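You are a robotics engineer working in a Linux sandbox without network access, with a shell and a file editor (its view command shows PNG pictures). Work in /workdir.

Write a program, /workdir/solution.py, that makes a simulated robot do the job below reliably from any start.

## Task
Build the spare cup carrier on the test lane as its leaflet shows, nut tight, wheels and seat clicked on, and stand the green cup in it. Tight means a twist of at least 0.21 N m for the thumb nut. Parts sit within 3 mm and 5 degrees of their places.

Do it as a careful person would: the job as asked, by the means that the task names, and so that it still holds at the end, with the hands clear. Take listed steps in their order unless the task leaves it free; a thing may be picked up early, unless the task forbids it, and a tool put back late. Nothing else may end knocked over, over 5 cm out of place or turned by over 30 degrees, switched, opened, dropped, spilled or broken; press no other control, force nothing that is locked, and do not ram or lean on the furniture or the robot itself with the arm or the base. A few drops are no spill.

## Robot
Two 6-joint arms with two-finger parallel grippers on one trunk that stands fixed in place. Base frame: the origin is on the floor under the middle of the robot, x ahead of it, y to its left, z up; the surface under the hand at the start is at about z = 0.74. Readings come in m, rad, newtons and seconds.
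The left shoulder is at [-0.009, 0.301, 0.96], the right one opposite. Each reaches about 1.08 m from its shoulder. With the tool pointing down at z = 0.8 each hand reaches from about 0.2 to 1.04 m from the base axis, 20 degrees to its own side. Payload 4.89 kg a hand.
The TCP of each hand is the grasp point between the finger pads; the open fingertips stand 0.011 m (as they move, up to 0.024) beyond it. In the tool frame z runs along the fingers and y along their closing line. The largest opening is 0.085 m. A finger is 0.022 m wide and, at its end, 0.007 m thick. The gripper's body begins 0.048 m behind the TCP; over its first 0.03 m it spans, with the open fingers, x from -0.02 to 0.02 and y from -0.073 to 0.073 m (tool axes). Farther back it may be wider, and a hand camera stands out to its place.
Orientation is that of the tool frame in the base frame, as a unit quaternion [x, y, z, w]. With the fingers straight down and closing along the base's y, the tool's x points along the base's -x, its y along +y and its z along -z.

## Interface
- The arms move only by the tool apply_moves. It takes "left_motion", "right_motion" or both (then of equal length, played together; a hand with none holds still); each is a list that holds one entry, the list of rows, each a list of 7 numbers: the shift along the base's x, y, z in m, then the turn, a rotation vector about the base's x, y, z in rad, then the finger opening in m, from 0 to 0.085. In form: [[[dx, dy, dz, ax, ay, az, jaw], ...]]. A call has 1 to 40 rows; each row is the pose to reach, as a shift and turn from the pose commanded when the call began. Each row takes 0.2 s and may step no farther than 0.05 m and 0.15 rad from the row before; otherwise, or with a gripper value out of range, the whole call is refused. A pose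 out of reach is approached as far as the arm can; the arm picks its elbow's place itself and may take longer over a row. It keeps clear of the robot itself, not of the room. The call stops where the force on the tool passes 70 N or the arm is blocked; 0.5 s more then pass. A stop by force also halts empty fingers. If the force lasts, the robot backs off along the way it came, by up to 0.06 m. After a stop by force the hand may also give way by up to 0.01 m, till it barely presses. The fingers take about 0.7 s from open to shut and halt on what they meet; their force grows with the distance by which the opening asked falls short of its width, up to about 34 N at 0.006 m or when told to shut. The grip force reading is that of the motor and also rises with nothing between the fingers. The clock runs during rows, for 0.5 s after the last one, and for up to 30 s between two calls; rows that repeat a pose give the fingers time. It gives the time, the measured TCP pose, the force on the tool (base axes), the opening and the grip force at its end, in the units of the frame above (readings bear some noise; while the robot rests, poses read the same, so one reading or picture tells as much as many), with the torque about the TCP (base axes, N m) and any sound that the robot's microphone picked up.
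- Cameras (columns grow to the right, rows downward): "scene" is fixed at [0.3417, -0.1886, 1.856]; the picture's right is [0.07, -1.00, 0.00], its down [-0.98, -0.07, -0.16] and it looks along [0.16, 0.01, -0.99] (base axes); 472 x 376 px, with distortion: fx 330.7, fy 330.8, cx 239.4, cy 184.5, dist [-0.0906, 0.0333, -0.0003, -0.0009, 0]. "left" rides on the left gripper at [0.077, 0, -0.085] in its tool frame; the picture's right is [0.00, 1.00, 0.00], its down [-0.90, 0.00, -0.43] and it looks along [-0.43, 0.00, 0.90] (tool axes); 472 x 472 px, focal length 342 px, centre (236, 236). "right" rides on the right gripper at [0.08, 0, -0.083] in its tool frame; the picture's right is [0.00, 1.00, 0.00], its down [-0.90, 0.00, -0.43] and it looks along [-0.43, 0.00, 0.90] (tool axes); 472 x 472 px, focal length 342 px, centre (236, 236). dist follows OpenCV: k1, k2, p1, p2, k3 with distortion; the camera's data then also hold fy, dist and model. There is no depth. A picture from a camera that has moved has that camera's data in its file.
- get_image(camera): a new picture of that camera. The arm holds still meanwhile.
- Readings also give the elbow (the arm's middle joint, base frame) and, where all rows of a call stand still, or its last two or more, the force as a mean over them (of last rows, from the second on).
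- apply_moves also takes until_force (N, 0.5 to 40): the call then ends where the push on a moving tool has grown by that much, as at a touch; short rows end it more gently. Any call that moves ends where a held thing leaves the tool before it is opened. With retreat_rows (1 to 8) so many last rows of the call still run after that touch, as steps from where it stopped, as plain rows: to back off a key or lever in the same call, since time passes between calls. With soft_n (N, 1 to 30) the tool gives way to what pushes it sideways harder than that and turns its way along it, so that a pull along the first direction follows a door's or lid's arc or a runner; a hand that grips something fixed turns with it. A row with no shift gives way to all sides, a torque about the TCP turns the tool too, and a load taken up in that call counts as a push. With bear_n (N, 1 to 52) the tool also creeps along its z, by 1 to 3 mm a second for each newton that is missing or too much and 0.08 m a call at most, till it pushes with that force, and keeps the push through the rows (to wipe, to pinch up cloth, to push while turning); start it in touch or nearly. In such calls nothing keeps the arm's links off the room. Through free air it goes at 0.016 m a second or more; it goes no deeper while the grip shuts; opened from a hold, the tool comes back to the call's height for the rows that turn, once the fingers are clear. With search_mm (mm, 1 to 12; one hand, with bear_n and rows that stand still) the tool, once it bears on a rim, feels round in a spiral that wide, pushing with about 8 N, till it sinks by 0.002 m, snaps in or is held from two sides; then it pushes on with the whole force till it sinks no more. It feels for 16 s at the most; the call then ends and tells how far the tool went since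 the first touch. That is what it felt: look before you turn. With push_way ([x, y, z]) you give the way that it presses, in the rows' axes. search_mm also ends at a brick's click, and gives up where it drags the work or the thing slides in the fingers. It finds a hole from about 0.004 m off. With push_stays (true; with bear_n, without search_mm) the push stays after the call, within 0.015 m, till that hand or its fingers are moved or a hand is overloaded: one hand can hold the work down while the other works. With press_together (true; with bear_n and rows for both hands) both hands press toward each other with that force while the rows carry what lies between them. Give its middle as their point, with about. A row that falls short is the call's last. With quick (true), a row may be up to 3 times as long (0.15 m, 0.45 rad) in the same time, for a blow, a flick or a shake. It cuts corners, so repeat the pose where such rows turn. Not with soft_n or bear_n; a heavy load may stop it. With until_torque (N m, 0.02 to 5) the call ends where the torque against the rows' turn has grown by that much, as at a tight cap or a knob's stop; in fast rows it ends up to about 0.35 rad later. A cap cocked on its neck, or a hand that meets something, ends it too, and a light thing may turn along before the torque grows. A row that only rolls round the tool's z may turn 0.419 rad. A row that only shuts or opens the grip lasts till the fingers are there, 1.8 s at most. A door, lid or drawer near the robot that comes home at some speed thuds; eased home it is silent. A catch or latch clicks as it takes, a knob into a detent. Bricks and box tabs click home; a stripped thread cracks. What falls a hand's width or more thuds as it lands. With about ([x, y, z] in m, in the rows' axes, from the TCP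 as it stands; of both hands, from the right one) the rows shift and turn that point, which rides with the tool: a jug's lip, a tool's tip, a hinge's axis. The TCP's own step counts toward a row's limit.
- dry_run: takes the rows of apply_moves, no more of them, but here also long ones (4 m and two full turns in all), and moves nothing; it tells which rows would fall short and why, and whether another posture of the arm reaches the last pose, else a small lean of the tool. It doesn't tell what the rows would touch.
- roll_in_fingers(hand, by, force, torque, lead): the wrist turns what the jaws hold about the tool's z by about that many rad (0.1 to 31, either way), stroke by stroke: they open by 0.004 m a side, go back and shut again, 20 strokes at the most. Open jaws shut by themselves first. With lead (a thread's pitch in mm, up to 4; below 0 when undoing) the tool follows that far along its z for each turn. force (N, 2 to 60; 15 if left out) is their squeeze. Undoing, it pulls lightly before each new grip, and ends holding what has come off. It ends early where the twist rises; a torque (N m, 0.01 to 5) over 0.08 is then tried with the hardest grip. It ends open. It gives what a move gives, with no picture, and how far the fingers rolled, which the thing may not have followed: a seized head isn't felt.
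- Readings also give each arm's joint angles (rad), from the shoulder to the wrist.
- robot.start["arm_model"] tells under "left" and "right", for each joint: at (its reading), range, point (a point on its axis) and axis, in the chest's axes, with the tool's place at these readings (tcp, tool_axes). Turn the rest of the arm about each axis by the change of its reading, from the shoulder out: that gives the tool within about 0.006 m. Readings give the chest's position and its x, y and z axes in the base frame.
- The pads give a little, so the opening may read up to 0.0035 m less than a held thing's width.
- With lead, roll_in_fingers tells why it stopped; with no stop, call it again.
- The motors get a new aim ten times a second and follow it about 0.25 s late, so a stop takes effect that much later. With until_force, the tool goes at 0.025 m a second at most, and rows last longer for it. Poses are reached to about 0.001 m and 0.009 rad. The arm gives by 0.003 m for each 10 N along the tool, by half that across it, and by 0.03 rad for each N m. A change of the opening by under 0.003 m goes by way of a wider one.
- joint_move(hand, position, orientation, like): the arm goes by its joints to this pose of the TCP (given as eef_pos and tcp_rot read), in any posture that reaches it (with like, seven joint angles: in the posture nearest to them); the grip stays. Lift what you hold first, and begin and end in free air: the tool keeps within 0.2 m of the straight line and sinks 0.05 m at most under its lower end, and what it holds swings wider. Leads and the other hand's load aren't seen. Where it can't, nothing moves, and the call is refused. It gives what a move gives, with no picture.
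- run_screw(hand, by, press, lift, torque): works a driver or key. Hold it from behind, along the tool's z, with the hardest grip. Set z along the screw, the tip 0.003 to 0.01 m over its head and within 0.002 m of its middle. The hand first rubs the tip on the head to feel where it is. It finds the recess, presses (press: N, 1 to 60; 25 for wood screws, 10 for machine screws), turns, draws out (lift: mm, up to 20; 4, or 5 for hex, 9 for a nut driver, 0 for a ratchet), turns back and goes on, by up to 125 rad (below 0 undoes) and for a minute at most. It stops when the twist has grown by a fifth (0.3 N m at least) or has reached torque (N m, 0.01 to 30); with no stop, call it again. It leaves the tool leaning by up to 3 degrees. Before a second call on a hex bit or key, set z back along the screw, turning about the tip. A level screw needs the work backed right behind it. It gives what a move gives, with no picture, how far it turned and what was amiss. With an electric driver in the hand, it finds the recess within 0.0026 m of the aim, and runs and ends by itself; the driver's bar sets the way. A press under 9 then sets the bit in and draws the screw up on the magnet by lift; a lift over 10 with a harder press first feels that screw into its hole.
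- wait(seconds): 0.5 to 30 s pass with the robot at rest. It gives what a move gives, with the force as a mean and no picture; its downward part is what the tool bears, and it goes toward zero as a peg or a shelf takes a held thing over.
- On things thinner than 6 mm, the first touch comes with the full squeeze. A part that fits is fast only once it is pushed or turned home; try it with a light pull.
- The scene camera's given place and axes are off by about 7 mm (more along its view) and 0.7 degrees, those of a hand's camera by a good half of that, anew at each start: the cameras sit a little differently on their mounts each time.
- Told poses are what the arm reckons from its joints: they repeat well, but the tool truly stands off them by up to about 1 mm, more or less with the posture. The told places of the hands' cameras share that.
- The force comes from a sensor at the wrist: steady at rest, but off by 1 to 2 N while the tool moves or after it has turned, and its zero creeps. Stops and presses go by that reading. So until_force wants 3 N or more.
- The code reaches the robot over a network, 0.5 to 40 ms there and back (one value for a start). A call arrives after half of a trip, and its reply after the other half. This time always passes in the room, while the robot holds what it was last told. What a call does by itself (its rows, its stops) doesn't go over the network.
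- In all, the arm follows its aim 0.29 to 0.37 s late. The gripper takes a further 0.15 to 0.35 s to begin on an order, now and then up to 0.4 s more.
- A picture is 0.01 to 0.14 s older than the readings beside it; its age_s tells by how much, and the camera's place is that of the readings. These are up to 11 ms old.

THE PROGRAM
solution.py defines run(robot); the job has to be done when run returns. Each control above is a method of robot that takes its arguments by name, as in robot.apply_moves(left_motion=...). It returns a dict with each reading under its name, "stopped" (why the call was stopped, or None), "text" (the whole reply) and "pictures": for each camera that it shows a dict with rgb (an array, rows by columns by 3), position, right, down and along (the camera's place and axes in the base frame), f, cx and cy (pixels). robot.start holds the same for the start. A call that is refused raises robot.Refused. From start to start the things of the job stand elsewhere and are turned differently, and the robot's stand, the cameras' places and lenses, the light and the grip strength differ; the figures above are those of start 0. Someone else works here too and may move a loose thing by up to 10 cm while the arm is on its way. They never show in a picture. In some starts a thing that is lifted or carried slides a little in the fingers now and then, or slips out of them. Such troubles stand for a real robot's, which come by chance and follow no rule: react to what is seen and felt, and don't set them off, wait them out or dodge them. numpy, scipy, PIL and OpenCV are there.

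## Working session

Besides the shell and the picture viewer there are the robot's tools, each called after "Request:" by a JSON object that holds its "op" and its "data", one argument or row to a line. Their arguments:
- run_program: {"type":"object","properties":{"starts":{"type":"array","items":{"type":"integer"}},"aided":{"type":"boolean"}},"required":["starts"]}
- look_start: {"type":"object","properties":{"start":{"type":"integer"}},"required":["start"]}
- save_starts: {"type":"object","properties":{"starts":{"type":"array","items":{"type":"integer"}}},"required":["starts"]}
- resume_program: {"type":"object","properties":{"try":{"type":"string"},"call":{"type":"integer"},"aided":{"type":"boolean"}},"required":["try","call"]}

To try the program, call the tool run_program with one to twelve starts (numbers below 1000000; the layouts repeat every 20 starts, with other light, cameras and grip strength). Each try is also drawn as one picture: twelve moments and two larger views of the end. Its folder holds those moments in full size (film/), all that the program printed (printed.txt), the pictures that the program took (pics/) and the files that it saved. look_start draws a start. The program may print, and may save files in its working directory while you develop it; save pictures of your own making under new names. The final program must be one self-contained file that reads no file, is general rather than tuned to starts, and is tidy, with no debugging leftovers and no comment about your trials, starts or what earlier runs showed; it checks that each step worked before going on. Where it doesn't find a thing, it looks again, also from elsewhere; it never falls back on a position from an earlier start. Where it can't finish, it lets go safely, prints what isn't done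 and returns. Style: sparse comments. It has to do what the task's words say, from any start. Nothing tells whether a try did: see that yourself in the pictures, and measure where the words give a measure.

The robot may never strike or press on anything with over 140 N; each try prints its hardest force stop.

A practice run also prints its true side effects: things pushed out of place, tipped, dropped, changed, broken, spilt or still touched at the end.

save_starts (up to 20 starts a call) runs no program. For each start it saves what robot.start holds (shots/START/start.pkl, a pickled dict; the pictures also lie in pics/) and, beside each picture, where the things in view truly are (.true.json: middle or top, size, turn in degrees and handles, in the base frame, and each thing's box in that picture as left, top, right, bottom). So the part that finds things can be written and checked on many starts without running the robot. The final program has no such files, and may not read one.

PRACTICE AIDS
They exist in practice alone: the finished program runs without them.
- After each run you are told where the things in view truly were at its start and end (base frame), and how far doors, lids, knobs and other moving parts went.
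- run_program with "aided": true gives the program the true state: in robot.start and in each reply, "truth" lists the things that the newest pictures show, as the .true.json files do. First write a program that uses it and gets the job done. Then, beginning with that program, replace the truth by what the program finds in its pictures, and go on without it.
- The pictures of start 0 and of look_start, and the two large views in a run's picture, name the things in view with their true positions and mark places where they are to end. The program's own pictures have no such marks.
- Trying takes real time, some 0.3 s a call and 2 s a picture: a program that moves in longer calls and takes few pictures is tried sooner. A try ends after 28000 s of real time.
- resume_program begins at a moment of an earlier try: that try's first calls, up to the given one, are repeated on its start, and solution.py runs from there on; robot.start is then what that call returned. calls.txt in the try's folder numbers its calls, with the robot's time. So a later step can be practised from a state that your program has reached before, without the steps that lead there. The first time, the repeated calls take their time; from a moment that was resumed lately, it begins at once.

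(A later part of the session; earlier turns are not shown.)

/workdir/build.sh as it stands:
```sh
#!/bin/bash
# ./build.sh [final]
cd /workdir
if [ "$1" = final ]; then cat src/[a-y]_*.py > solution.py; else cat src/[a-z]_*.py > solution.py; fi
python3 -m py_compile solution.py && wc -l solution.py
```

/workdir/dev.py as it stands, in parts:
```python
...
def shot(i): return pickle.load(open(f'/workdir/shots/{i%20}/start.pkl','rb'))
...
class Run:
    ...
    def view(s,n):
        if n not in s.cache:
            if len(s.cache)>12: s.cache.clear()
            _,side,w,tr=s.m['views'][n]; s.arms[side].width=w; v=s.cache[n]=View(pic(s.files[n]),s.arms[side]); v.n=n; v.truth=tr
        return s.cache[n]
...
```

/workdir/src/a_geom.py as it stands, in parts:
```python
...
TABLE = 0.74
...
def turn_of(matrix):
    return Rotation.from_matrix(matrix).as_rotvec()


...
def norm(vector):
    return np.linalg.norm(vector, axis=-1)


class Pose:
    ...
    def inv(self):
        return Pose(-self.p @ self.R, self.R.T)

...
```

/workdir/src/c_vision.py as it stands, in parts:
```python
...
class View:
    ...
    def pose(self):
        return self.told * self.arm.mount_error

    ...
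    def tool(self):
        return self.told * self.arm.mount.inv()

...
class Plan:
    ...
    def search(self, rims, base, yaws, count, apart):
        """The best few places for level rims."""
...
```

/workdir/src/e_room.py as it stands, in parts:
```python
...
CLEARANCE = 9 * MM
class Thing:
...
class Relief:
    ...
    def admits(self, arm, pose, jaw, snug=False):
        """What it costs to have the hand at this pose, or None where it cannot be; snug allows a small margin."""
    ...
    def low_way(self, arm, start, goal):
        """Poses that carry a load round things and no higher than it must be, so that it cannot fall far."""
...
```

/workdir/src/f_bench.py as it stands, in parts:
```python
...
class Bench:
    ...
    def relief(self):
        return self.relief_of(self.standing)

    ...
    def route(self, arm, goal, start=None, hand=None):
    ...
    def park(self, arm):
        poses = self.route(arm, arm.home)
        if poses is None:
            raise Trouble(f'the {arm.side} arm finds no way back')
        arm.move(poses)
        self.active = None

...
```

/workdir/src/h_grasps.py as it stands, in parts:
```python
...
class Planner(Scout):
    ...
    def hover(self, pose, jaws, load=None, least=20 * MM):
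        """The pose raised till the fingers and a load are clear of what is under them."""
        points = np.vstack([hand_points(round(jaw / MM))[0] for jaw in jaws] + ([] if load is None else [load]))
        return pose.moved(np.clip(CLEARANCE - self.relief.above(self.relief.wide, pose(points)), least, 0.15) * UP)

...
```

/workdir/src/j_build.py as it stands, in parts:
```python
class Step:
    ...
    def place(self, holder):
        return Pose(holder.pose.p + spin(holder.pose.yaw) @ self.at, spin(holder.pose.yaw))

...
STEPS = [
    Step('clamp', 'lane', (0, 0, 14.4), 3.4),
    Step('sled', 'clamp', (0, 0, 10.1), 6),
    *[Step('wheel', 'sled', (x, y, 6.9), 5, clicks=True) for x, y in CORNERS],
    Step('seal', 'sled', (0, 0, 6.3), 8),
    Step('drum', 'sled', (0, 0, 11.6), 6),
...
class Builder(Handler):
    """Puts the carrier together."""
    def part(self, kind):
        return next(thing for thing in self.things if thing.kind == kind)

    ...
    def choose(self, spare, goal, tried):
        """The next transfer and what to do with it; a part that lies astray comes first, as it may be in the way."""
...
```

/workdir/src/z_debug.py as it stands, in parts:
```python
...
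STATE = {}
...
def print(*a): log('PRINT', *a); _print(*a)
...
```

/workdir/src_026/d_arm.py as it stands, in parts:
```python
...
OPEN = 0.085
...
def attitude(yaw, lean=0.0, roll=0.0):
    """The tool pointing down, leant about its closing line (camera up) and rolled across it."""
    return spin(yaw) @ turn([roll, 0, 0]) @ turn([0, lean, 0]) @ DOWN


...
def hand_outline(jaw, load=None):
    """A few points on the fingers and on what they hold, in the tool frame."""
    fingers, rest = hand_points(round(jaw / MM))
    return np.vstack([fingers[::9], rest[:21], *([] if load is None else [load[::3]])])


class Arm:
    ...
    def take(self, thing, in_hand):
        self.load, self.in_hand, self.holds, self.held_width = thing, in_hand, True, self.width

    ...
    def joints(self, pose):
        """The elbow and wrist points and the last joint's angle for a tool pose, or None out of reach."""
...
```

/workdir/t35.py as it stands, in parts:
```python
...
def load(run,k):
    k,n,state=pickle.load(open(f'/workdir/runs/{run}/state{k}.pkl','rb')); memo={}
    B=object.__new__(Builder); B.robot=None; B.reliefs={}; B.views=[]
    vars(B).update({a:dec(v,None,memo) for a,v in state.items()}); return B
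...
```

```bash
cd /workdir && grep -n -A60 "^.*DROP cup\|SHIFT cup" runs/027_start44/log.txt | cut -c1-240 | head -70
```

```text
2:[52 p26 99s] SHIFT cup [ 412. -259.  740.] tilt 0 -> 0
3-[52 p26 99s] pick cup right lean 7 cost 0.60 [ 714. -479.  740.]
4-[56 p28 134s]   measure cup [0.87] rise 2.9 d [-0.13 -0.25  0.  ] rot [ 0.01 -0.03 -0.  ] lane [-340.54 -131.41    0.  ] 
5-[58 p29 137s]   measure cup [0.77 0.67] rise 2.3 d [-0.16  0.12  0.  ] rot [-0.06 -0.11 -0.16] lane [-340.42 -131.25    0.  ] 
6:[64 p29 148s] DROP cup [ 495. -373.  776.] 3
7-[65 p29 150s] PRINT synthetic drop
8-[66 p29 151s] FIND cup [ 493. -374.  828.]
9-[68 p30 154s]    TRUTH cup unknown [ 530. -441.  777.] tilt 82 off  in tool [ 539. -374.  908.]
10-[68 p30 154s]    TRUTH wheel  [ 574. -446.  747.] tilt 0 off [ 4.1 -0.9  0. ] in tool [ 539. -374.  908.]
11-[70 p31 157s]     candidates cup 0.54 [ 530. -439.  777.] tilt 82  room; cup 0.43 [ 530. -438.  782.] tilt 86 askew room; cup 0.37 [ 651. -483.  777.] tilt 82  room; cup 0.33 [ 650. -483.  776.] tilt 83 askew 
12-[76 p34 182s]     candidates cup 0.29 [ 528. -437.  783.] tilt 88 askew room; cup 0.11 [ 561. -533.  785.] tilt 90 askew room
13-[89 p39 231s]     candidates cup 0.38 [ 453. -515.  777.] tilt 82  room; cup 0.31 [ 527. -435.  783.] tilt 85 askew room; cup 0.28 [ 452. -515.  780.] tilt 81 askew room; cup 0.25 [ 528. -436.  777.] tilt 82  room
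14-[97 p42 259s]     candidates cup 0.20 [ 526. -435.  783.] tilt 89 askew room
15-[105 p45 281s]     candidates cup 0.22 [ 530. -435.  783.] tilt 90 askew room; cup 0.13 [ 626. -419.  788.] tilt 74 askew ; cup -0.02 [ 530. -439.  787.] tilt 89 askew room
16-[109 p47 296s]     candidates cup 0.58 [ 530. -442.  777.] tilt 82  room; cup 0.55 [ 530. -443.  777.] tilt 81 askew room; cup 0.31 [ 557. -541.  794.] tilt 99 askew room; cup 0.25 [ 533. -538.  777.] tilt 82  room
17-[117 p50 324s]     candidates cup 0.36 [ 533. -445.  777.] tilt 82  room; cup 0.33 [ 532. -445.  781.] tilt 82 askew room; cup 0.20 [ 537. -447.  777.] tilt 82  room; cup 0.15 [ 537. -448.  780.] tilt 82 askew room
18-[117 p50 324s] FOUND cup [ 533. -445.  777.] tilt 82 cpu 85
19-[120 p51 340s]    TRUTH cup  [ 530. -441.  777.] tilt 82 off [-3.   4.3 -0.3] in tool [ 629. -137.  867.]
20-[122 p52 341s]   measure lane [0.71 0.75] rise -0.2 d [-0.28 -0.13  0.  ] rot [ 0.02  0.01 -0.01] lane [0. 0. 0.] 0.0
21-[122 p52 341s] pick clamp right lean 40 cost 1.71 [ 626. -574.  740.]
22-[126 p54 348s]   measure clamp [0.57] rise -0.3 d [ 0.01 -0.27  0.  ] rot [-0.01 -0.    0.01] lane [-435.07  -43.72    0.19] 73.5
23-[128 p55 350s]   measure clamp [0.57 0.66] rise -0.7 d [-0.26 -0.11  0.  ] rot [-0.    0.   -0.16] lane [-435.18  -43.45    0.19] 73.4
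24-[135 p56 367s]   hold clamp 0.84 d [-0.48 -0.26 -0.41] rot [-0.03  0.23 -0.05] w 76.0/76.0 true [-0.2 -1.3 -0.2] tilt 0
25-[137 p56 371s]   lower gap 0.4 touch true [-0.1 -1.1 -0.4] tilt 0
26-[143 p58 377s]   measure clamp [0.74 0.78] rise -0.1 d [-0.24 -0.42  0.  ] rot [-0.01 -0.02  0.14] lane [-0.42  0.24 14.4 ] 0.1
27-[143 p58 377s] STEP sled
28-[147 p60 380s]   measure clamp [0.79 0.71] rise -1.1 d [-0.05 -0.03  0.  ] rot [ 0.01 -0.01 -0.03] lane [-0.44  0.29 14.4 ] 0.1
29-[147 p60 380s] pick sled right lean 0 cost 0.03 [459.  15. 740.]
30-[151 p62 383s]   measure sled [0.64] rise -1.0 d [-0.24 -0.24  0.  ] rot [-0.    0.    0.05] lane [153.6  122.93  -0.08] -7.0
31-[153 p63 386s]   measure sled [0.64 0.59] rise -0.7 d [-0.01 -0.01  0.  ] rot [ 0.    0.   -0.02] lane [153.59 122.94  -0.08] -7.0
32-[159 p63 396s] DROP sled [491. -37. 814.] 11
33-[160 p63 398s] PRINT synthetic drop
34-[161 p63 399s] FIND sled [495. -34. 833.]
35-[163 p64 401s]    TRUTH sled unknown [495.  15. 783.] tilt 18 off  in tool [541. -33. 908.]
36-[165 p65 405s]     candidates sled 0.58 [495.  16. 782.] tilt 19 askew room; sled 0.31 [492.  15. 781.] tilt 15 askew room; sled 0.15 [486.   7. 786.] tilt 24 askew room
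37-[171 p68 443s]     candidates sled 0.65 [495.  16. 783.] tilt 18 askew room; sled 0.18 [486.   9. 782.] tilt 16 askew room
38-[171 p68 443s] FOUND sled [495.  16. 783.] tilt 18 cpu 84
39-[176 p70 476s]   measure clamp [0.64 0.7 ] rise -1.7 d [0.08 0.03 0.  ] rot [ 0.02 -0.01  0.01] lane [-0.41  0.21 14.4 ] 0.1
40-[176 p70 476s] pick sled right lean 18 cost 0.08 [495.  10. 763.]
41-[180 p72 480s]   measure sled [0.6] rise 0.0 d [-0.08 -0.26  0.01] rot [-0.11 -0.11 -0.04] lane [148.27  86.84  23.24] -7.9
42-[182 p73 482s]   measure sled [0.6  0.57] rise 0.0 d [ 0.02 -0.02  0.01] rot [ 0.08  0.21 -0.05] lane [148.25  86.83  23.24] -7.9
43-[188 p74 492s]   hold sled 0.65 d [-0.72 -0.24  0.  ] rot [ 0.34 -0.19 -0.14] w 16.0/16.0 true [ 1.1 -0.1 -1.3] tilt 0
44-[190 p74 499s]   lower gap -0.8 touch true [ 1.   0.4 -0.8] tilt 0
45-[196 p76 506s]   measure sled [0.54 0.63] rise -0.5 d [-0.31 -0.02  0.  ] rot [0.11 0.01 0.02] lane [-0.43  0.52 24.5 ] 0.1
46-[196 p76 506s] STEP wheel
47-[200 p78 512s]   measure sled [0.62 0.61] rise -0.8 d [-0.01 -0.2   0.  ] rot [ 0.01 -0.01 -0.01] lane [-0.62  0.53 24.5 ] 0.1
48-[200 p78 512s] pick wheel right lean 0 cost 0.25 [ 379. -490.  740.]
49-[204 p80 516s]   measure wheel [0.77] rise 0.0 d [-0.92 -0.41  0.  ] rot [-0.  0. -0.] lane [-351.22  203.45    0.11] 
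50-[206 p81 520s]   measure wheel [0.71 0.63] rise -0.1 d [-0.08  0.29  0.  ] rot [-0. -0.  0.] lane [-350.93  203.53    0.11] 
51-[212 p82 532s]   hold wheel 0.67 d [-0.01 -0.22 -0.  ] rot [-0.01  0.01  0.  ] w 22.0/22.0 true [-0.5 -1.6  0.2] tilt 0
52-[214 p82 536s]    !! heard: snap
53-[214 p82 536s]   lower gap 0.2 touch true [-0.  -0.7 -0.4] tilt 0
54-[216 p82 539s] STEP wheel
55-[220 p84 544s]   measure sled [0.61 0.6 ] rise -0.3 d [ 0.3  -0.43  0.  ] rot [-0.01  0.12  0.16] lane [-1.06  0.23 24.5 ] 0.3
56-[220 p84 544s] pick wheel right lean 10 cost 0.28 [ 314. -517.  740.]
57-[224 p86 550s]   measure wheel [0.7] rise -0.0 d [-0.77  0.17  0.  ] rot [-0.01 -0.    0.  ] lane [-378.16  268.38    0.11] 
58-[226 p87 552s]   measure wheel [0.7  0.66] rise 0.1 d [-0.02 -0.09  0.  ] rot [-0.01 -0.01  0.  ] lane [-378.25  268.39    0.11] 
59-[232 p88 564s]   hold wheel 0.64 d [-0.02 -0.11 -0.  ] rot [-0.01  0.01 -0.  ] w 21.5/21.5 true [-0.  -1.3  0.1] tilt 0
60-[234 p88 569s]    !! heard: snap
61-[234 p88 569s]   lower gap 0.4 touch true [ 0.2 -1.1 -0.2] tilt 0
62-[236 p88 572s] STEP wheel
63-[240 p90 578s]   measure sled [0.55 0.54] rise -1.0 d [ 0.23 -0.11  0.  ] rot [-0.03 -0.03  0.15] lane [-1.16  0.   24.5 ] 0.4
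64-[240 p90 578s] pick wheel right lean 0 cost 0.31 [ 528. -269.  740.]
65-[244 p92 581s]   measure wheel [0.7] rise 0.1 d [-0.3 -0.6  0. ] rot [-0. -0.  0.] lane [-130.7    54.5     0.05] 
66-[246 p93 584s]   measure wheel [0.6  0.65] rise -0.4 d [ 0.46 -0.48  0.  ] rot [ 0.  0. -0.] lane [-131.18   54.04    0.05] 
--
71:[256 p94 601s] SHIFT cup [ 412. -259.  740.] tilt 82 -> 0
72-[256 p94 601s] pick cup right lean 12 cost 2.05 [ 518. -395.  770.]
73-[260 p96 615s]   measure cup [0.54] rise 0.6 d [-2.76  3.99  0.  ] rot [-0.01 -0.    0.27] lane [-252.14   66.28   29.97] 
74-[262 p97 617s]   measure cup [0.54 0.45] rise 0.2 d [-0.51  0.24  0.  ] rot [-0.1  -0.03  0.07] lane [-251.9    66.79   29.97] 
```

```bash
cd /workdir && grep -n "SHIFT\|!!\|PRINT\|FIND\|FOUND\|TRUTH\|pick\|STEP" runs/027_start40/log.txt | sed -n '18,90p' | cut -c1-250; ls runs/027_start40; sed -n 1,5p runs/027_start40/calls.txt
```

```text
46:[168 p64 370s] FIND wheel [432. -28. 778.]
47:[170 p65 372s]    TRUTH wheel  [471.   5. 747.] tilt 180 off [-347.4  357.6    0. ] in tool [462.   1. 915.]
50:[180 p69 396s] FOUND wheel [472.   6. 747.] tilt 0 cpu 5
52:[187 p71 408s] pick wheel right lean 0 cost 0.26 [ 866. -394.  740.]
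56:[201 p75 433s]    !! heard: snap
58:[203 p75 436s] STEP wheel
60:[207 p77 440s] pick wheel right lean 0 cost 0.25 [472.   6. 739.]
68:[225 p80 482s] PRINT the wheel does not take hold, so it will be turned over
69:[230 p81 489s]    TRUTH wheel held [473.   6. 772.] tilt 179 off [0.2 0.8 5.4] in tool [-0.5  0.5 -5.4]
72:[235 p81 497s] SHIFT wheel [435. -59. 751.] tilt 180 -> 90
73:[235 p81 497s] pick wheel right lean 52 cost 1.52 [472.   6. 754.]
78:[250 p84 527s] SHIFT wheel [ 413. -119.  740.] tilt 90 -> 0
79:[250 p84 527s] pick wheel left lean 23 cost 2.08 [435. -59. 751.]
80:[254 p85 540s]    TRUTH wheel  [442. -52. 751.] tilt 90 off [-0.4  7.4  0.2] in tool [404. -54. 824.]
82:[254 p85 540s] PRINT the wheel is not where it was seen
83:[255 p85 541s] FIND wheel [442. -57. 751.]
87:[277 p93 591s] FOUND wheel [442. -51. 751.] tilt 90 cpu 7
88:[277 p93 591s] SHIFT wheel [ 413. -119.  740.] tilt 90 -> 0
89:[277 p93 591s] pick wheel left lean 38 cost 1.48 [449. -51. 751.]
95:[296 p98 624s] pick wheel left lean 0 cost 0.25 [ 413. -119.  740.]
103:[315 p102 658s] PRINT the wheel does not take hold, so it will be turned over
106:[324 p103 673s] SHIFT wheel [435. -59. 751.] tilt 180 -> 90
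107:[324 p103 673s] pick wheel left lean 52 cost 1.50 [ 413. -119.  754.]
112:[338 p106 697s] SHIFT wheel [ 413. -119.  740.] tilt 90 -> 0
113:[338 p106 697s] pick wheel left lean 23 cost 2.08 [435. -59. 751.]
116:[348 p108 723s] PRINT the left arm did not get through (out of reach)
119:[356 p109 736s] SHIFT wheel [ 413. -119.  740.] tilt 90 -> 0
120:[356 p109 736s] pick wheel left lean 23 cost 2.08 [435. -59. 751.]
123:[365 p111 752s] PRINT the left arm did not get through (out of reach)
126:[373 p112 765s] SHIFT wheel [ 413. -119.  740.] tilt 90 -> 0
127:[373 p112 765s] pick wheel left lean 23 cost 2.08 [435. -59. 751.]
130:[382 p114 780s] PRINT the left arm did not get through (out of reach)
133:[390 p115 794s] SHIFT wheel [ 413. -119.  740.] tilt 90 -> 0
134:[390 p115 794s] pick wheel left lean 23 cost 2.08 [435. -59. 751.]
137:[399 p117 810s] PRINT the left arm did not get through (out of reach)
140:[407 p118 823s] SHIFT wheel [ 413. -119.  740.] tilt 90 -> 0
141:[407 p118 823s] pick wheel left lean 23 cost 2.08 [435. -59. 751.]
142:[409 p119 826s]    TRUTH wheel  [443. -67. 751.] tilt 90 off [ 0.6 -7.6  0.2] in tool [403. -55. 825.]
144:[409 p119 826s] PRINT the wheel is not where it was seen
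145:[410 p119 828s] FIND wheel [443. -61. 751.]
149:[432 p127 877s] FOUND wheel [443. -67. 751.] tilt 90 cpu 6
150:[432 p127 877s] SHIFT wheel [443.   1. 740.] tilt 90 -> 0
151:[432 p127 877s] pick wheel left lean 23 cost 4.59 [436. -67. 751.]
154:[445 p129 903s] PRINT the left arm did not get through (out of reach)
155:[447 p129 905s] PRINT the left arm did not get through (out of reach)
156:[449 p129 907s] PRINT the left arm did not get through (out of reach)
157:[451 p129 909s] PRINT the left arm did not get through (out of reach)
158:[453 p129 911s] PRINT the left arm did not get through (out of reach)
159:[453 p129 911s] PRINT stopped: the wheel cannot be set down
160:[458 p129 922s] PRINT not done: wheel, wheel, wheel, seal, drum, nut, weight, weight, slug, slug, seat, cup
calls.txt
film
film.png
log.txt
meta.pkl
pics
printed.txt
solution.py
state0.pkl
state1.pkl
state2.pkl
state3.pkl
1 6.3 s apply_moves
2 8.2 s apply_moves
3 8.2 s get_image
4 11.7 s apply_moves
5 11.7 s get_image
```

```bash
cd /workdir && tail -22 runs/027_start42/log.txt | cut -c1-250; echo; tail -22 runs/027_start41/log.txt | cut -c1-250; echo; sed -n 70,90p runs/027_start44/log.txt | cut -c1-250
```

```text
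[261 p82 489s]    !! heard: snap
[261 p82 489s]   PRESS 12 4 d [-1.27  2.56 13.49] gap -0.5 5s true [-2.2 -2.3 -0.5] tilt 1 F [-1.1 -0.4  1. ]
[263 p82 492s] STEP wheel
[268 p84 499s]   measure sled [0.52 0.52] rise 0.1 d [-0.42 -0.21  0.  ] rot [0.04 0.07 0.26] lane [ 1.33 -0.71 24.5 ] 0.3
[268 p84 499s] pick wheel right lean 0 cost 0.26 [744. -39. 740.]
[270 p85 501s]   measure wheel [0.71] rise -0.1 d [-0.04 -0.23  0.  ] rot [ 0. -0.  0.] lane [51.74 87.41 -0.05] 
[272 p86 503s]   measure wheel [0.69 0.43] rise -0.4 d [0.3  0.47 0.  ] rot [-0.  0. -0.] lane [52.22 87.11 -0.05] 
[278 p87 512s]   hold wheel 0.47 d [-0.01  0.93  0.  ] rot [ 0.05 -0.01  0.  ] w 22.0/22.0 true [-0.1  0.9 -0.2] tilt 1
[280 p87 515s]   lower gap 10.5 touch true [-0.2  0.4 -0.1] tilt 1
[281 p87 517s]    !! heard: snap
[281 p87 517s]   PRESS 12 4 d [ 0.5  -0.15 10.7 ] gap -0.2 2s true [-0.6  0.5 -0.8] tilt 0 F [0.7 0.2 0.5]
[283 p87 520s] STEP seal
[287 p89 525s]   measure sled [0.61 0.55] rise -0.1 d [0.51 0.06 0.  ] rot [ 0.01  0.04 -0.3 ] lane [ 1.38 -1.22 24.5 ] -0.0
[287 p89 525s] pick seal right lean 10 cost 0.65 [964. -92. 750.]
[289 p90 529s]   measure seal [0.76] rise -0.8 d [ 0.58 -0.37  0.  ] rot [ 0.  0. -0.] lane [  -1.78 -132.68    9.76] 
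[291 p91 531s]   measure seal [0.77 0.69] rise -1.1 d [-0.05  0.06  0.  ] rot [ 0.02 -0.   -0.  ] lane [  -1.71 -132.64    9.76] 
[297 p91 540s] DROP seal [ 934. -102.  854.] 30
[298 p91 542s] PRINT synthetic drop
[299 p91 544s] FIND seal [ 935. -101.  856.]
[299 p91 544s] PRINT stopped: not found: seal
[300 p91 566s] PRINT stopped: the right arm finds no way back
[300 p91 566s] PRINT not done: seal, drum, nut, weight, weight, slug, slug, seat, cup

[856 p298 2052s]     candidates cup 0.35 [231. -37. 784.] tilt 74 askew ; cup 0.26 [230. -56. 781.] tilt 75 askew ; cup 0.22 [235.  83. 777.] tilt 82  room; cup 0.21 [235. 103. 776.] tilt 81 askew 
[861 p300 2070s]     candidates cup 0.09 [682.   1. 789.] tilt 73 askew room; cup 0.04 [698.  -4. 789.] tilt 74 askew room
[865 p302 2086s]     candidates cup 0.40 [834. -56. 792.] tilt 76 askew room; cup 0.23 [838. -74. 784.] tilt 79 askew room; cup 0.13 [825. -65. 791.] tilt 74 askew room; cup 0.11 [814. -54. 784.] tilt 81 askew room
[877 p307 2128s]     candidates cup 0.53 [243. -41. 777.] tilt 82  room; cup 0.48 [242. -40. 778.] tilt 80 askew ; cup 0.47 [365. -29. 785.] tilt 74 askew ; cup 0.44 [243. -22. 777.] tilt 82  room
[883 p310 2149s]     candidates cup 0.31 [ 238. -119.  777.] tilt 82  room; cup 0.30 [ 238. -119.  773.] tilt 82 askew ; cup 0.17 [238.  41. 777.] tilt 82  room; cup 0.13 [238.  41. 776.] tilt 82 askew 
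[897 p316 2187s]     candidates cup 0.16 [351.   7. 775.] tilt 85 askew ; cup 0.15 [352.   7. 777.] tilt 82  room; cup 0.15 [352. 134. 777.] tilt 82  room; cup 0.14 [351. 133. 775.] tilt 85 askew 
[903 p319 2204s]     candidates cup 0.33 [242.  40. 777.] tilt 82  room; cup 0.32 [242.  41. 775.] tilt 84 askew ; cup 0.27 [241.  29. 777.] tilt 82  room; cup 0.26 [350.  44. 776.] tilt 88 askew 
[907 p321 2218s]     candidates cup 0.23 [566. 480. 777.] tilt 82  room; cup 0.21 [676. 521. 777.] tilt 82  room; cup 0.21 [564. 495. 777.] tilt 82  room; cup 0.19 [656. 500. 777.] tilt 82  room
[911 p323 2232s]     candidates cup 0.74 [728. 529. 775.] tilt 89 askew ; cup 0.44 [835. 531. 777.] tilt 82  room; cup 0.43 [835. 530. 779.] tilt 84 askew ; cup 0.28 [838. 516. 777.] tilt 82  room
[919 p326 2256s]     candidates cup 0.08 [721. 542. 802.] tilt 24 askew ; cup 0.07 [820. 476. 786.] tilt 66 askew 
[925 p329 2271s]     candidates cup 0.25 [926. 578. 777.] tilt 82  room; cup 0.23 [926. 578. 777.] tilt 83 askew ; cup 0.21 [913. 577. 777.] tilt 82  room; cup 0.20 [921. 582. 782.] tilt 89 askew 
[929 p331 2285s]     candidates cup 0.59 [248. 420. 784.] tilt 92 askew ; cup 0.58 [249. 227. 781.] tilt 92 askew ; cup 0.52 [249. 210. 780.] tilt 93 askew ; cup 0.47 [247. 399. 783.] tilt 88 askew 
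[936 p333 2313s]     candidates cup 0.29 [247. 483. 786.] tilt 76 askew ; cup 0.28 [247. 496. 786.] tilt 76 askew ; cup 0.26 [236. 334. 777.] tilt 82  room; cup 0.25 [236. 334. 778.] tilt 81 askew 
[946 p336 2341s]     candidates cup 0.17 [248. 291. 786.] tilt 76 askew ; cup -0.00 [237. 276. 783.] tilt 90 askew 
[954 p339 2365s]     candidates cup 0.25 [246. 505. 785.] tilt 76 askew ; cup 0.07 [323. 529. 785.] tilt 90 askew ; cup 0.04 [165. 496. 787.] tilt 92 askew 
[965 p342 2396s]     candidates cup 0.21 [238. 263. 777.] tilt 82  room; cup 0.19 [237. 263. 774.] tilt 80 askew ; cup 0.16 [240.  99. 775.] tilt 80 askew ; cup 0.15 [240.  99. 777.] tilt 82  room
[970 p344 2412s]     candidates cup 0.22 [ 672. -577.  790.] tilt 66 askew ; cup 0.17 [ 681. -579.  783.] tilt 90 askew ; cup 0.08 [ 859. -563.  783.] tilt 72 askew ; cup 0.08 [ 539. -566.  782.] tilt 72 askew 
[976 p346 2431s]     candidates cup 0.31 [ 694. -577.  799.] tilt 31 askew ; cup 0.29 [ 658. -494.  782.] tilt 73 askew ; cup 0.28 [ 680. -579.  798.] tilt 50 askew ; cup 0.17 [ 685. -582.  784.] tilt 87 askew 
[991 p352 2480s]     candidates cup 0.55 [ 678. -585.  777.] tilt 82  room; cup 0.50 [ 678. -585.  777.] tilt 83 askew ; cup 0.41 [ 674. -575.  777.] tilt 82  room; cup 0.37 [ 674. -575.  775.] tilt 82 askew 
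[991 p352 2480s] FOUND cup [ 678. -585.  777.] tilt 82 cpu 434
[991 p352 2480s] PRINT stopped: there is no way to grip the cup
[994 p352 2496s] PRINT not done: cup

[256 p94 601s] STEP wheel
[256 p94 601s] SHIFT cup [ 412. -259.  740.] tilt 82 -> 0
[256 p94 601s] pick cup right lean 12 cost 2.05 [ 518. -395.  770.]
[260 p96 615s]   measure cup [0.54] rise 0.6 d [-2.76  3.99  0.  ] rot [-0.01 -0.    0.27] lane [-252.14   66.28   29.97] 
[262 p97 617s]   measure cup [0.54 0.45] rise 0.2 d [-0.51  0.24  0.  ] rot [-0.1  -0.03  0.07] lane [-251.9    66.79   29.97] 
[265 p97 624s]    !! heard: crack
[266 p97 626s] PRINT the cup was missed; the fingers closed to 58 mm
[267 p97 628s] FIND cup [ 530. -441.  777.]
[269 p98 630s]    TRUTH cup unknown [ 537. -438.  776.] tilt 83 off  in tool [ 522. -395.  908.]
[269 p98 630s]    TRUTH wheel  [ 575. -446.  747.] tilt 0 off [ 5.1 -0.9  0. ] in tool [ 522. -395.  908.]
[271 p99 634s]     candidates cup 0.38 [ 535. -440.  783.] tilt 76 askew room; cup 0.20 [ 542. -430.  787.] tilt 66 askew room; cup 0.18 [ 536. -444.  782.] tilt 92 askew room; cup 0.17 [ 574. -552.  777.] tilt 82  room
[279 p102 660s]     candidates cup 0.22 [ 544. -436.  786.] tilt 76 askew room; cup 0.17 [ 533. -440.  784.] tilt 77 askew room; cup 0.08 [ 574. -529.  781.] tilt 90 askew ; cup 0.06 [ 560. -533.  784.] tilt 91 askew 
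[287 p104 689s]     candidates cup 0.39 [ 548. -507.  777.] tilt 82  room; cup 0.35 [ 566. -459.  796.] tilt 85 askew ; cup 0.35 [ 550. -506.  776.] tilt 85 askew room; cup 0.28 [ 562. -443.  792.] tilt 87 askew room
[295 p107 714s]     candidates cup 0.11 [ 544. -439.  787.] tilt 90 askew room
[301 p110 729s]     candidates cup 0.29 [ 532. -438.  781.] tilt 88 askew room; cup 0.15 [ 544. -438.  788.] tilt 66 askew room; cup 0.15 [ 568. -533.  782.] tilt 92 askew ; cup 0.13 [ 584. -526.  783.] tilt 92 askew 
[307 p113 745s]     candidates cup 0.40 [ 541. -438.  777.] tilt 82  room; cup 0.40 [ 541. -439.  774.] tilt 82 askew room; cup 0.25 [ 527. -441.  784.] tilt 75 askew room; cup 0.21 [ 535. -433.  782.] tilt 90 askew room
[307 p113 745s] FOUND cup [ 541. -438.  777.] tilt 82 cpu 45
[307 p113 745s] SHIFT cup [ 412. -259.  740.] tilt 82 -> 0
[307 p113 745s] pick cup right lean 12 cost 2.05 [ 524. -389.  770.]
[309 p114 760s]    TRUTH cup  [ 537. -438.  776.] tilt 83 off [-3.7  0.6 -1.2] in tool [ 511. -339.  910.]
[312 p115 766s]   measure cup [0.4] rise -0.3 d [0.93 2.08 0.  ] rot [-0.01 -0.    1.5 ] lane [-248.03   56.82   29.97] 
```

```bash
cd /workdir && cat > t39.py <<'E'
from t35 import *
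B=load('027_start40',3); R=Run('runs/027_start40')
rec=[r for r in R.recs if r[2][-1]==108][0]
th=min([t for t in B.things if t.kind=='wheel' and not t.fixed],key=lambda t:norm(t.pose.p-[.472,.006,.74]))
th.pose=rec[3]; th.has_fallen=True; print(th.pose.p,th.pose.R)
B.active=B.left
step=STEPS[3]; goal=step.place(B.part('sled'))
way,tg=B.choose([th],goal,[])
print(way.arm.side,way.cost,way.goal.p,tg)
arm=way.arm; print(arm.base)
a,b=way.start*way.grasp.pose,way.goal*way.grasp.pose
for p in (a,b): print(p.p,p.R[:,2],p.R[:,0],arm.joints(p)[1:], arm.joints(p)[0][[0,6,8,10]])
v=R.view(108); print(v.tool.p,v.tool.R)
arm.jaw=arm.width=0.022; arm.take(th,way.grasp.pose.inv())
s=B.hover(a,[0.022],arm.load_points,least=CLEARANCE); e=B.hover(b,[0.022],arm.load_points)
ps=B.relief.low_way(arm,s,e)
for p in ps: j=arm.joints(p); print(p.p,p.R[:,2],np.array(j[1:]),j[0][[6,8,10]].ravel())
arm.load=None
up=B.route(arm,s,arm.home,hand_outline(OPEN))
pickle.dump(([(p.p,p.R) for p in up],[(p.p,p.R) for p in ps]),open('e6.pkl','wb'))
E
OMP_NUM_THREADS=1 python3 t39.py; cat runs/027_start40/pics/$(ls runs/027_start40/pics | grep json | grep -v true | grep -v scene | sort -n | sed -n 110p); python3 -c "
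import pickle;s=pickle.load(open('shots/0/start.pkl','rb'));print(s['arm_model']['left'])"
```

```text
[ 0.4361 -0.0572  0.7508] [[-0.0001  0.0088  1.    ]
 [-0.     -1.      0.0088]
 [ 1.     -0.      0.0001]]
left 2.07925461853272 [ 0.4127 -0.1194  0.74  ] False
[0.06   0.4199 0.9603]
[ 0.4572 -0.057   0.7698] [-0.3906 -0.0035 -0.9206] [ 0.9205  0.0081 -0.3906] (np.float64(-2.5978543336898783), np.float64(0.5806446241046151)) [[ 0.2946  0.2688  1.2809]
 [ 0.5412  0.1016  1.026 ]
 [ 0.4725 -0.0052  1.026 ]
 [ 0.5517 -0.0562  0.9926]]
[ 0.3943 -0.1243  0.761 ] [ 0.8891  0.2382 -0.3907] [0.3774 0.1011 0.9205] (np.float64(-1.948538997957377), np.float64(0.5233492506097194)) [[ 0.2054  0.0904  1.186 ]
 [ 0.2573 -0.0446  0.8216]
 [ 0.1412 -0.0959  0.8216]
 [ 0.1791 -0.1819  0.8556]]
[ 0.4574 -0.0565  0.7976] [[ 0.9216  0.0062 -0.388 ]
 [ 0.0068 -1.      0.0001]
 [-0.388  -0.0028 -0.9217]]
[ 0.4572 -0.057   0.7788] [-0.3906 -0.0035 -0.9206] [-2.5979  0.5817] [ 0.5412  0.1016  1.035   0.4725 -0.0052  1.035   0.5517 -0.0562  1.0016]
[ 0.4527 -0.0618  0.7807] [-0.2878  0.0181 -0.9575] [-2.5244  0.5657] [ 0.5156  0.0934  1.0373  0.4429 -0.0108  1.0373  0.5223 -0.0662  1.0124]
[ 0.4482 -0.0666  0.7824] [-0.1815  0.04   -0.9826] [-2.454  0.551] [ 0.4904  0.0844  1.0371  0.4136 -0.0167  1.0371  0.4921 -0.0763  1.0202]
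[ 0.4437 -0.0714  0.7837] [-0.0731  0.062  -0.9954] [-2.3869  0.5376] [ 0.4657  0.0749  1.0341  0.3847 -0.023   1.0341  0.4614 -0.0864  1.0246]
[ 0.4392 -0.0762  0.7845] [ 0.036   0.0838 -0.9958] [-2.3231  0.5258] [ 0.4417  0.0647  1.0285  0.3564 -0.0294  1.0285  0.4305 -0.0965  1.0255]
[ 0.4347 -0.081   0.7849] [ 0.1447  0.1052 -0.9839] [-2.2628  0.5155] [ 0.4183  0.054   1.0201  0.3288 -0.0361  1.0201  0.3997 -0.1065  1.023 ]
[ 0.4302 -0.0858  0.7849] [ 0.2513  0.126  -0.9597] [-2.2061  0.5071] [ 0.3957  0.043   1.0091  0.3021 -0.0428  1.0091  0.3694 -0.1163  1.0171]
[ 0.4257 -0.0907  0.7844] [ 0.3548  0.1457 -0.9235] [-2.153   0.5006] [ 0.374   0.0316  0.9955  0.2764 -0.0496  0.9955  0.3399 -0.1259  1.0079]
[ 0.4212 -0.0955  0.7834] [ 0.4537  0.1643 -0.8759] [-2.1039  0.4961] [ 0.3533  0.0201  0.9793  0.2519 -0.0565  0.9793  0.3114 -0.1352  0.9954]
[ 0.4168 -0.1003  0.782 ] [ 0.5469  0.1814 -0.8173] [-2.059   0.4939] [ 0.3336  0.0086  0.9606  0.2289 -0.0632  0.9606  0.2844 -0.1442  0.9798]
[ 0.4123 -0.1051  0.7802] [ 0.6331  0.1968 -0.7486] [-2.0191  0.4941] [ 0.3152 -0.0027  0.9395  0.2074 -0.0699  0.9395  0.259  -0.1527  0.9614]
[ 0.4078 -0.1099  0.778 ] [ 0.7114  0.2104 -0.6706] [-1.9851  0.4967] [ 0.2982 -0.0137  0.9159  0.1877 -0.0764  0.9159  0.2356 -0.1608  0.9403]
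[ 0.4033 -0.1147  0.7754] [ 0.7807  0.2219 -0.5842] [-1.9589  0.5019] [ 0.2827 -0.0244  0.89    0.17   -0.0829  0.89    0.2144 -0.1684  0.9168]
[ 0.3988 -0.1195  0.7725] [ 0.8402  0.2312 -0.4905] [-1.9443  0.5099] [ 0.269  -0.0346  0.8615  0.1544 -0.0893  0.8615  0.1955 -0.1754  0.8912]
[ 0.3943 -0.1243  0.781 ] [ 0.8891  0.2382 -0.3907] [-1.9485  0.5184] [ 0.2573 -0.0446  0.8416  0.1412 -0.0959  0.8416  0.1791 -0.1819  0.8756]
[ 0.3943 -0.1243  0.781 ] [ 0.8891  0.2382 -0.3907] [-1.9485  0.5184] [ 0.2573 -0.0446  0.8416  0.1412 -0.0959  0.8416  0.1791 -0.1819  0.8756]
{"position": [0.5608, -0.0588, 0.8362], "right": [0.0091, -1.0, -0.0045], "down": [-0.6626, -0.0095, 0.7489], "along": [-0.7489, -0.0038, -0.6627], "f": 342.2, "cx": 236.0, "cy": 236.0, "age_s": 0.108}{'at': [0.52709, 0.42516, 0.0, 1.38422, 1.80903, 1.5708, 0.52744], 'range': [[-2.96706, 2.96706], [-1.65806, 1.95477], [0.0, 0.0], [0.03491, 2.86234], [-1.15192, 4.76475], [-2.96706, 2.96706], [-3.05433, 3.05433]], 'point': [[0.06, 0.42, 0.0], [-0.0094, 0.3007, 0.0], [-0.0094, 0.3007, 0.0], [0.208, 0.3258, 0.3872], [0.5372, 0.1342, 0.2945], [0.4733, 0.0244, 0.2945], [0.5597, -0.0259, 0.1945]], 'axis': [[0.0, 0.0, -1.0], [0.503, 0.8643, 0.0], [0.0, 0.0, 0.0], [0.503, 0.8643, 0.0], [-0.503, -0.8643, 0.0], [0.8643, -0.503, -0.0003], [0.0003, -0.0001, 1.0]], 'slides': [False, False, False, False, False, False, False], 'tcp': [0.5597, -0.0258, 0.0524], 'tool_axes': [[-1.0, -0.0004, 0.0003], [-0.0004, 1.0, 0.0001], [-0.0003, 0.0001, -1.0]]}
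```

```bash
cd /workdir && cat > debug_cfg.py <<'E'
def experiment(B, steps):
    STATE['B'] = B
    B.headroom = 0; B.lane = Thing('lane', Pose([0.65, 0, TABLE]))
    for a in (B.right, B.left): B.active = a; B.park(a)
    rng = np.random.default_rng(1); out = []
    for arm in B.arms:
        n = 0
        while n < 260:
            goal = Pose([rng.uniform(0.28, 0.95), rng.uniform(-0.6, 0.45), rng.uniform(0.77, 0.86)], attitude(rng.uniform(0, 6.3), np.radians(rng.choice([67, 60, 52, 40, 20, -20, -36])), rng.uniform(-0.15, 0.15)))
            if n % 2 and goal.p[0] > 0.5: continue
            if B.relief.admits(arm, goal, 0.03) is None: continue
            ps = B.route(arm, goal, arm.aim, hand_outline(0.03))
            if not ps: continue
            k = np.unique(np.linspace(0, len(ps) - 1, 14).round().astype(int)); ps = [ps[i] for i in k]
            if max(norm(turn_of(p.R @ arm.aim.R.T)) for p in ps) > 3.0: continue
            rows = [[*map(float, p.p - arm.aim.p), *map(float, turn_of(p.R @ arm.aim.R.T)), 0.085] for p in ps]
            n += 1
            try: text = B.robot.dry_run(**{arm.side + '_motion': [rows]})['text']
            except B.robot.Refused as e: text = 'REFUSED ' + str(e)
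            out.append((arm.side, [(p.p, p.R, *arm.joints(p)) for p in ps], text))
    pickle.dump(out, open('dry.pkl', 'wb'))
Builder.build = experiment
E
./build.sh
```

```text
2078 solution.py
```

Request:
{"op": "run_program", "data": {
  "starts": [0]
}}

```text
start 0: the program ran to its end; ended at 24 s after 522 calls; force stops 0; side effects: none; picture: runs/028_start0/film.png
truly, at the start (base frame, m): belt clamp middle [0.518, -0.436, 0.761], turned 54.0 degrees; carrier sled middle [0.383, 0.128, 0.761], turned -124.0 degrees; drum seal middle [0.723, -0.013, 0.752], turned -83.0 degrees; carrier drum middle [0.74, 0.245, 0.759], turned -139.0 degrees; ballast weight middle [0.496, -0.137, 0.751], turned -125.0 degrees; sensor slug middle [0.595, -0.409, 0.753], turned 137.0 degrees; ballast weight middle [0.43, -0.435, 0.751], turned 8.0 degrees; sensor slug middle [0.359, -0.475, 0.753], turned 48.0 degrees; test cup middle [0.704, -0.361, 0.793], turned 147.0 degrees; guide wheel middle [0.866, -0.394, 0.747], turned -52.0 degrees; guide wheel middle [0.392, -0.042, 0.747], turned 163.0 degrees; guide wheel middle [0.713, -0.475, 0.747], turned 23.0 degrees; guide wheel middle [0.819, -0.353, 0.747], turned -7.0 degrees; thumb nut middle [0.445, -0.27, 0.747], turned 50.0 degrees; cup seat middle [0.712, -0.187, 0.754], turned 93.0 degrees; seal rest middle [0.723, -0.013, 0.745], turned -83.0 degrees
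truly, at the end (base frame, m): belt clamp middle [0.518, -0.436, 0.761], turned 54.0 degrees; carrier sled middle [0.383, 0.128, 0.761], turned -124.0 degrees; drum seal middle [0.723, -0.013, 0.752], turned -83.0 degrees; carrier drum middle [0.74, 0.245, 0.759], turned -139.0 degrees; ballast weight middle [0.496, -0.137, 0.751], turned -125.0 degrees; sensor slug middle [0.595, -0.409, 0.753], turned 137.0 degrees; ballast weight middle [0.43, -0.435, 0.751], turned 8.0 degrees; sensor slug middle [0.359, -0.475, 0.753], turned 48.0 degrees; test cup middle [0.704, -0.361, 0.793], turned 147.0 degrees; guide wheel middle [0.866, -0.394, 0.747], turned -52.0 degrees; guide wheel middle [0.392, -0.042, 0.747], turned 163.0 degrees; guide wheel middle [0.713, -0.475, 0.747], turned 23.0 degrees; guide wheel middle [0.819, -0.353, 0.747], turned -7.0 degrees; thumb nut middle [0.445, -0.27, 0.747], turned 50.0 degrees; cup seat middle [0.712, -0.187, 0.754], turned 93.0 degrees; orange valve cap middle [0.512, 0.42, 0.756], turned 90.0 degrees
not done: clamp, sled, wheel, wheel, wheel, wheel, seal, drum, nut, weight, weight, slug, slug, seat, cup
calls 522 sim 4 cpu 18 MB 209
```

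```bash
cd /workdir && : > debug_cfg.py; cat > t40.py <<'E'
import pickle,numpy as np,re,collections
np.set_printoptions(precision=3,suppress=True,linewidth=200)
out=pickle.load(open('runs/028_start0/dry.pkl','rb'))
c=collections.Counter(re.sub(r'-?[\d.]+','#',t)[:230] for _,_,t in out)
for k,v in c.most_common(12): print(v,k)
E
python3 t40.py
```

```text
502 every row is in reach
4 left hand would fall short: row #, # (row #: the arm would meet the other arm; short by # m and # rad; no clear posture reaches the last pose from here; it does with the tool turned by [#, #, #] rad about the base axes)
3 right hand would fall short: row # (row #: the arm would meet the other arm; short by # m and # rad; no clear posture reaches the last pose from here; it does with the tool turned by [#, #, #] rad about the base axes)
3 right hand would fall short: row # (row #: the arm would meet the robot's body; short by # m and # rad; no clear posture reaches the last pose from here; it does with the tool turned by [#, #, #] rad about the base axes)
2 left hand would fall short: row # (row #: the arm would meet the robot's body; short by # m and # rad; no clear posture reaches the last pose from here; it does with the tool turned by [#, #, #] rad about the base axes)
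2 left hand would fall short: row #, # (row #: the arm would meet the robot's body; short by # m and # rad; no clear posture reaches the last pose from here; it does with the tool turned by [#, #, #] rad about the base axes)
1 left hand would fall short: row # (row #: the arm would meet the other arm; short by # m and # rad; no clear posture reaches the last pose from here; it does with the tool turned by [#, #, #] rad about the base axes)
1 right hand would fall short: row #, # (row #: the arm would meet the robot's body; short by # m and # rad; no clear posture reaches the last pose from here; it does with the tool turned by [#, #, #] rad about the base axes)
1 right hand would fall short: row #, #, #, # (row #: the arm would meet the other arm; short by # m and # rad; no clear posture reaches the last pose from here)
1 right hand would fall short: row #, # (row #: the arm would meet the other arm; short by # m and # rad; no clear posture reaches the last pose from here; it does with the tool turned by [#, #, #] rad about the base axes)
```

```bash
cd /workdir && cat > t40.py <<'E'
from dev import *
import re
out=pickle.load(open('runs/028_start0/dry.pkl','rb'))
class Rb: start=shot(0)
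B=Builder(Rb)
rows=[]
for side,ps,t in out:
    arm=getattr(B,side); m=re.search(r'short: row ([\d, ]+)',t); bad=[int(k)-1 for k in m.group(1).split(',')] if m else []
    why='body' if 'body' in t else 'arm' if 'other arm' in t else ''
    for i,(p,R,sp,tw,st) in enumerate(ps):
        pose=Pose(p,R); pts=np.array([*sp,pose([0,0,-0.06]),pose(arm.mount.p)])
        rows.append((why if i in bad else '',norm(sp[:,:2]).min(),norm(arm.keep_off[:,None]-pts).min(),sp[norm(sp[:,:2]).argmin()],side,np.unravel_index(norm(arm.keep_off[:,None]-pts).argmin(),(len(arm.keep_off),len(pts))),pts[np.unravel_index(norm(arm.keep_off[:,None]-pts).argmin(),(len(arm.keep_off),len(pts)))[1]]))
for r in rows:
    if r[0]: print(r[0],f'{r[1]:.3f} {r[2]:.3f}',*r[3:])
ok=np.array([r[1:3] for r in rows if not r[0]]); print(np.percentile(ok,[0,0.5,1,2,5],axis=0)); print(B.left.base,B.right.base,B.left.keep_off)
E
python3 t40.py
```

```text
body 0.548 0.680 [0.4047 0.3694 1.2032] left (np.int64(13), np.int64(9)) [0.6706 0.195  0.9521]
body 0.405 0.378 [0.3428 0.2147 1.2018] left (np.int64(13), np.int64(11)) [ 0.58   -0.1397  0.9412]
arm 0.153 0.259 [ 0.1333 -0.0753  1.0096] left (np.int64(15), np.int64(11)) [ 0.1699 -0.1853  1.0057]
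arm 0.168 0.256 [ 0.1281 -0.1083  0.9882] left (np.int64(15), np.int64(11)) [ 0.16   -0.2192  0.9766]
arm 0.209 0.260 [ 0.1732 -0.1173  0.923 ] left (np.int64(15), np.int64(11)) [ 0.2119 -0.2247  0.9435]
arm 0.228 0.271 [0.2027 0.1046 1.2067] left (np.int64(15), np.int64(11)) [ 0.2072 -0.2613  0.9085]
arm 0.119 0.340 [ 0.0842 -0.0839  0.9514] left (np.int64(15), np.int64(11)) [ 0.1057 -0.1911  0.9128]
arm 0.143 0.355 [ 0.0793 -0.1193  0.9299] left (np.int64(13), np.int64(14)) [ 0.263  -0.1334  0.8798]
body 0.473 0.503 [0.4144 0.227  1.0933] left (np.int64(13), np.int64(9)) [ 0.6234 -0.0391  0.8707]
body 0.479 0.525 [0.4254 0.2198 1.0437] left (np.int64(13), np.int64(9)) [ 0.6408 -0.0509  0.8334]
arm 0.210 0.160 [0.1927 0.0836 1.1834] left (np.int64(15), np.int64(11)) [ 0.2136 -0.357   0.9953]
body 0.231 0.300 [ 0.2203 -0.0707  0.8906] left (np.int64(13), np.int64(11)) [ 0.2701 -0.1711  0.9203]
body 0.246 0.307 [ 0.2242 -0.1     0.855 ] left (np.int64(13), np.int64(11)) [ 0.2714 -0.2024  0.8824]
arm 0.225 0.173 [0.2123 0.0738 1.1936] left (np.int64(15), np.int64(11)) [ 0.2274 -0.3148  0.9889]
arm 0.215 0.193 [0.1951 0.0891 1.1901] left (np.int64(15), np.int64(11)) [ 0.2214 -0.3598  0.9574]
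arm 0.215 0.216 [ 0.199  -0.0807  1.1967] right (np.int64(15), np.int64(11)) [0.1941 0.2844 0.9433]
body 0.229 0.213 [0.2064 0.0982 0.9179] right (np.int64(15), np.int64(11)) [0.2493 0.1981 0.9582]
body 0.249 0.229 [0.2097 0.135  0.8849] right (np.int64(13), np.int64(11)) [0.2494 0.2366 0.9244]
arm 0.206 0.220 [0.1522 0.1386 1.0342] right (np.int64(15), np.int64(11)) [0.1772 0.2252 0.9612]
arm 0.201 0.184 [ 0.1949 -0.0482  1.1642] right (np.int64(15), np.int64(11)) [0.1577 0.2646 1.0057]
arm 0.187 0.193 [ 0.18   -0.0512  1.1707] right (np.int64(13), np.int64(14)) [0.3207 0.2411 0.9383]
arm 0.171 0.210 [ 0.1643 -0.0484  1.1374] right (np.int64(13), np.int64(14)) [0.3179 0.3355 0.9154]
arm 0.163 0.236 [ 0.1616 -0.0224  1.0695] right (np.int64(15), np.int64(4)) [0.2133 0.1987 0.94  ]
arm 0.209 0.180 [ 0.1913 -0.0849  1.1855] right (np.int64(13), np.int64(6)) [0.3033 0.2199 0.9657]
body 0.290 0.380 [ 0.2083 -0.2015  0.8069] right (np.int64(13), np.int64(14)) [0.3241 0.0006 0.8864]
arm 0.208 0.156 [ 0.2025 -0.0486  1.1598] right (np.int64(13), np.int64(14)) [0.3703 0.2599 0.9708]
arm 0.198 0.166 [ 0.1877 -0.0635  1.1524] right (np.int64(13), np.int64(14)) [0.3709 0.3206 0.9565]
body 0.427 0.503 [ 0.381  -0.1934  0.893 ] right (np.int64(13), np.int64(11)) [ 0.4785 -0.1526  0.9409]
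body 0.450 0.394 [ 0.3903 -0.2249  1.1424] right (np.int64(13), np.int64(11)) [0.6202 0.0818 0.934 ]
[[0.0996 0.1418]
 [0.1746 0.167 ]
 [0.1959 0.1833]
 [0.216  0.2064]
 [0.2566 0.2609]]
[0.0599 0.4198 0.9599] [ 0.0599 -0.4202  0.9599] [[-0.1584 -0.3434  1.3163]
 [-0.0965 -0.3639  1.3139]
 [-0.0345 -0.3845  1.3115]
 [ 0.0275 -0.4051  1.3091]
 [ 0.0895 -0.4257  1.3067]
 [ 0.1514 -0.4462  1.3043]
 [ 0.2134 -0.4668  1.3019]
 [ 0.2345 -0.4069  1.3019]
 [ 0.2556 -0.347   1.3019]
 [ 0.2414 -0.342   1.3019]
 [ 0.3499 -0.3802  1.3019]
 [ 0.3499 -0.3802  1.3169]
 [ 0.3499 -0.3802  1.2419]
 [ 0.3499 -0.3802  1.1199]
 [ 0.3499 -0.3802  1.1799]
 [ 0.269  -0.3808  1.1432]]
```

```bash
cd /workdir && cat > t40.py <<'E'
from dev import *
import re
out=pickle.load(open('runs/028_start0/dry.pkl','rb'))
class Rb: start=shot(0)
B=Builder(Rb)
rows=[]
trunk=np.array(list(itertools.product([0.11],np.arange(-0.42,0.43,0.07),(0.8,0.88,0.96))))
for side,ps,t in out:
    arm=getattr(B,side); m=re.search(r'short: row ([\d, ]+)',t); bad=[int(k)-1 for k in m.group(1).split(',')] if m else []
    why='body' if 'body' in t else 'arm' if 'other arm' in t else ''
    for i,(p,R,sp,tw,st) in enumerate(ps):
        pose=Pose(p,R); pts=np.array([*sp,pose([0,0,-0.06]),pose(arm.mount.p)])
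        fore=np.linspace(sp[0],sp[6],40)
        across=(sp[8]-sp[6]); across/=norm(across)
        fore2=fore
        rows.append((why if i in bad else '',norm(trunk[:,None]-pts).min(),norm(fore-pose(arm.mount.p)).min(),norm(fore-pose([0,0,-0.1])).min(),norm(fore-pose([0,0,-0.04])).min(),norm(fore-sp[10]).min(),st))
for r in rows:
    if r[0]: print(r[0],np.array(r[1:]))
ok=np.array([r[1:] for r in rows if not r[0]]); print(np.percentile(ok,[0,0.1,0.5,1,2,5],axis=0))
E
python3 t40.py
```

```text
body [0.3826 0.1207 0.1233 0.1506 0.1616 0.6516]
body [0.3357 0.1005 0.1147 0.1407 0.1616 0.6497]
arm [0.0551 0.1078 0.1389 0.1689 0.1616 0.4994]
arm [0.0391 0.1127 0.1341 0.1633 0.1616 0.5308]
arm [0.0767 0.1046 0.1284 0.1567 0.1616 0.5483]
arm [0.0643 0.1126 0.1227 0.15   0.1616 0.5857]
arm [0.0305 0.0796 0.1224 0.1497 0.1616 0.5002]
arm [0.0102 0.0813 0.1188 0.1454 0.1616 0.5367]
body [0.3328 0.1304 0.1182 0.1447 0.1616 0.7337]
body [0.3265 0.1371 0.1154 0.1415 0.1616 0.7599]
arm [0.0766 0.2167 0.1609 0.1947 0.1616 0.6842]
body [0.1108 0.1095 0.1204 0.1473 0.1616 0.5173]
body [0.1207 0.1204 0.1148 0.1408 0.1616 0.5527]
arm [0.0904 0.1013 0.1402 0.1704 0.1616 0.6403]
arm [0.0862 0.1054 0.1354 0.1647 0.1616 0.6836]
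arm [0.0626 0.084  0.1398 0.17   0.1616 0.6073]
body [0.1073 0.113  0.1209 0.1479 0.1616 0.5374]
body [0.0999 0.1249 0.1153 0.1414 0.1616 0.5779]
arm [0.0689 0.0888 0.1423 0.1729 0.1616 0.5647]
arm [0.0301 0.0899 0.1342 0.1634 0.1616 0.5799]
arm [0.02   0.0951 0.1279 0.1561 0.1616 0.6285]
arm [0.0244 0.1086 0.1195 0.1462 0.1616 0.7041]
arm [0.0121 0.1195 0.1145 0.1405 0.1616 0.7559]
arm [0.0751 0.1272 0.152  0.1842 0.1616 0.6848]
body [0.0989 0.3033 0.2577 0.3129 0.1339 0.2763]
arm [0.056  0.1171 0.1209 0.1479 0.1616 0.6443]
arm [0.0626 0.1297 0.1156 0.1417 0.1616 0.6918]
body [0.2719 0.1295 0.1161 0.1424 0.1614 0.3885]
body [0.3348 0.1547 0.1219 0.1491 0.1616 0.6694]
[[0.0151 0.0669 0.1149 0.141  0.1347 0.1825]
 [0.0333 0.0733 0.1233 0.1507 0.1437 0.1905]
 [0.0749 0.0828 0.1305 0.1591 0.1513 0.2067]
 [0.0938 0.0888 0.135  0.1644 0.1562 0.219 ]
 [0.1139 0.0971 0.1441 0.1749 0.1605 0.2371]
 [0.1503 0.1173 0.159  0.1923 0.1616 0.2667]]
```

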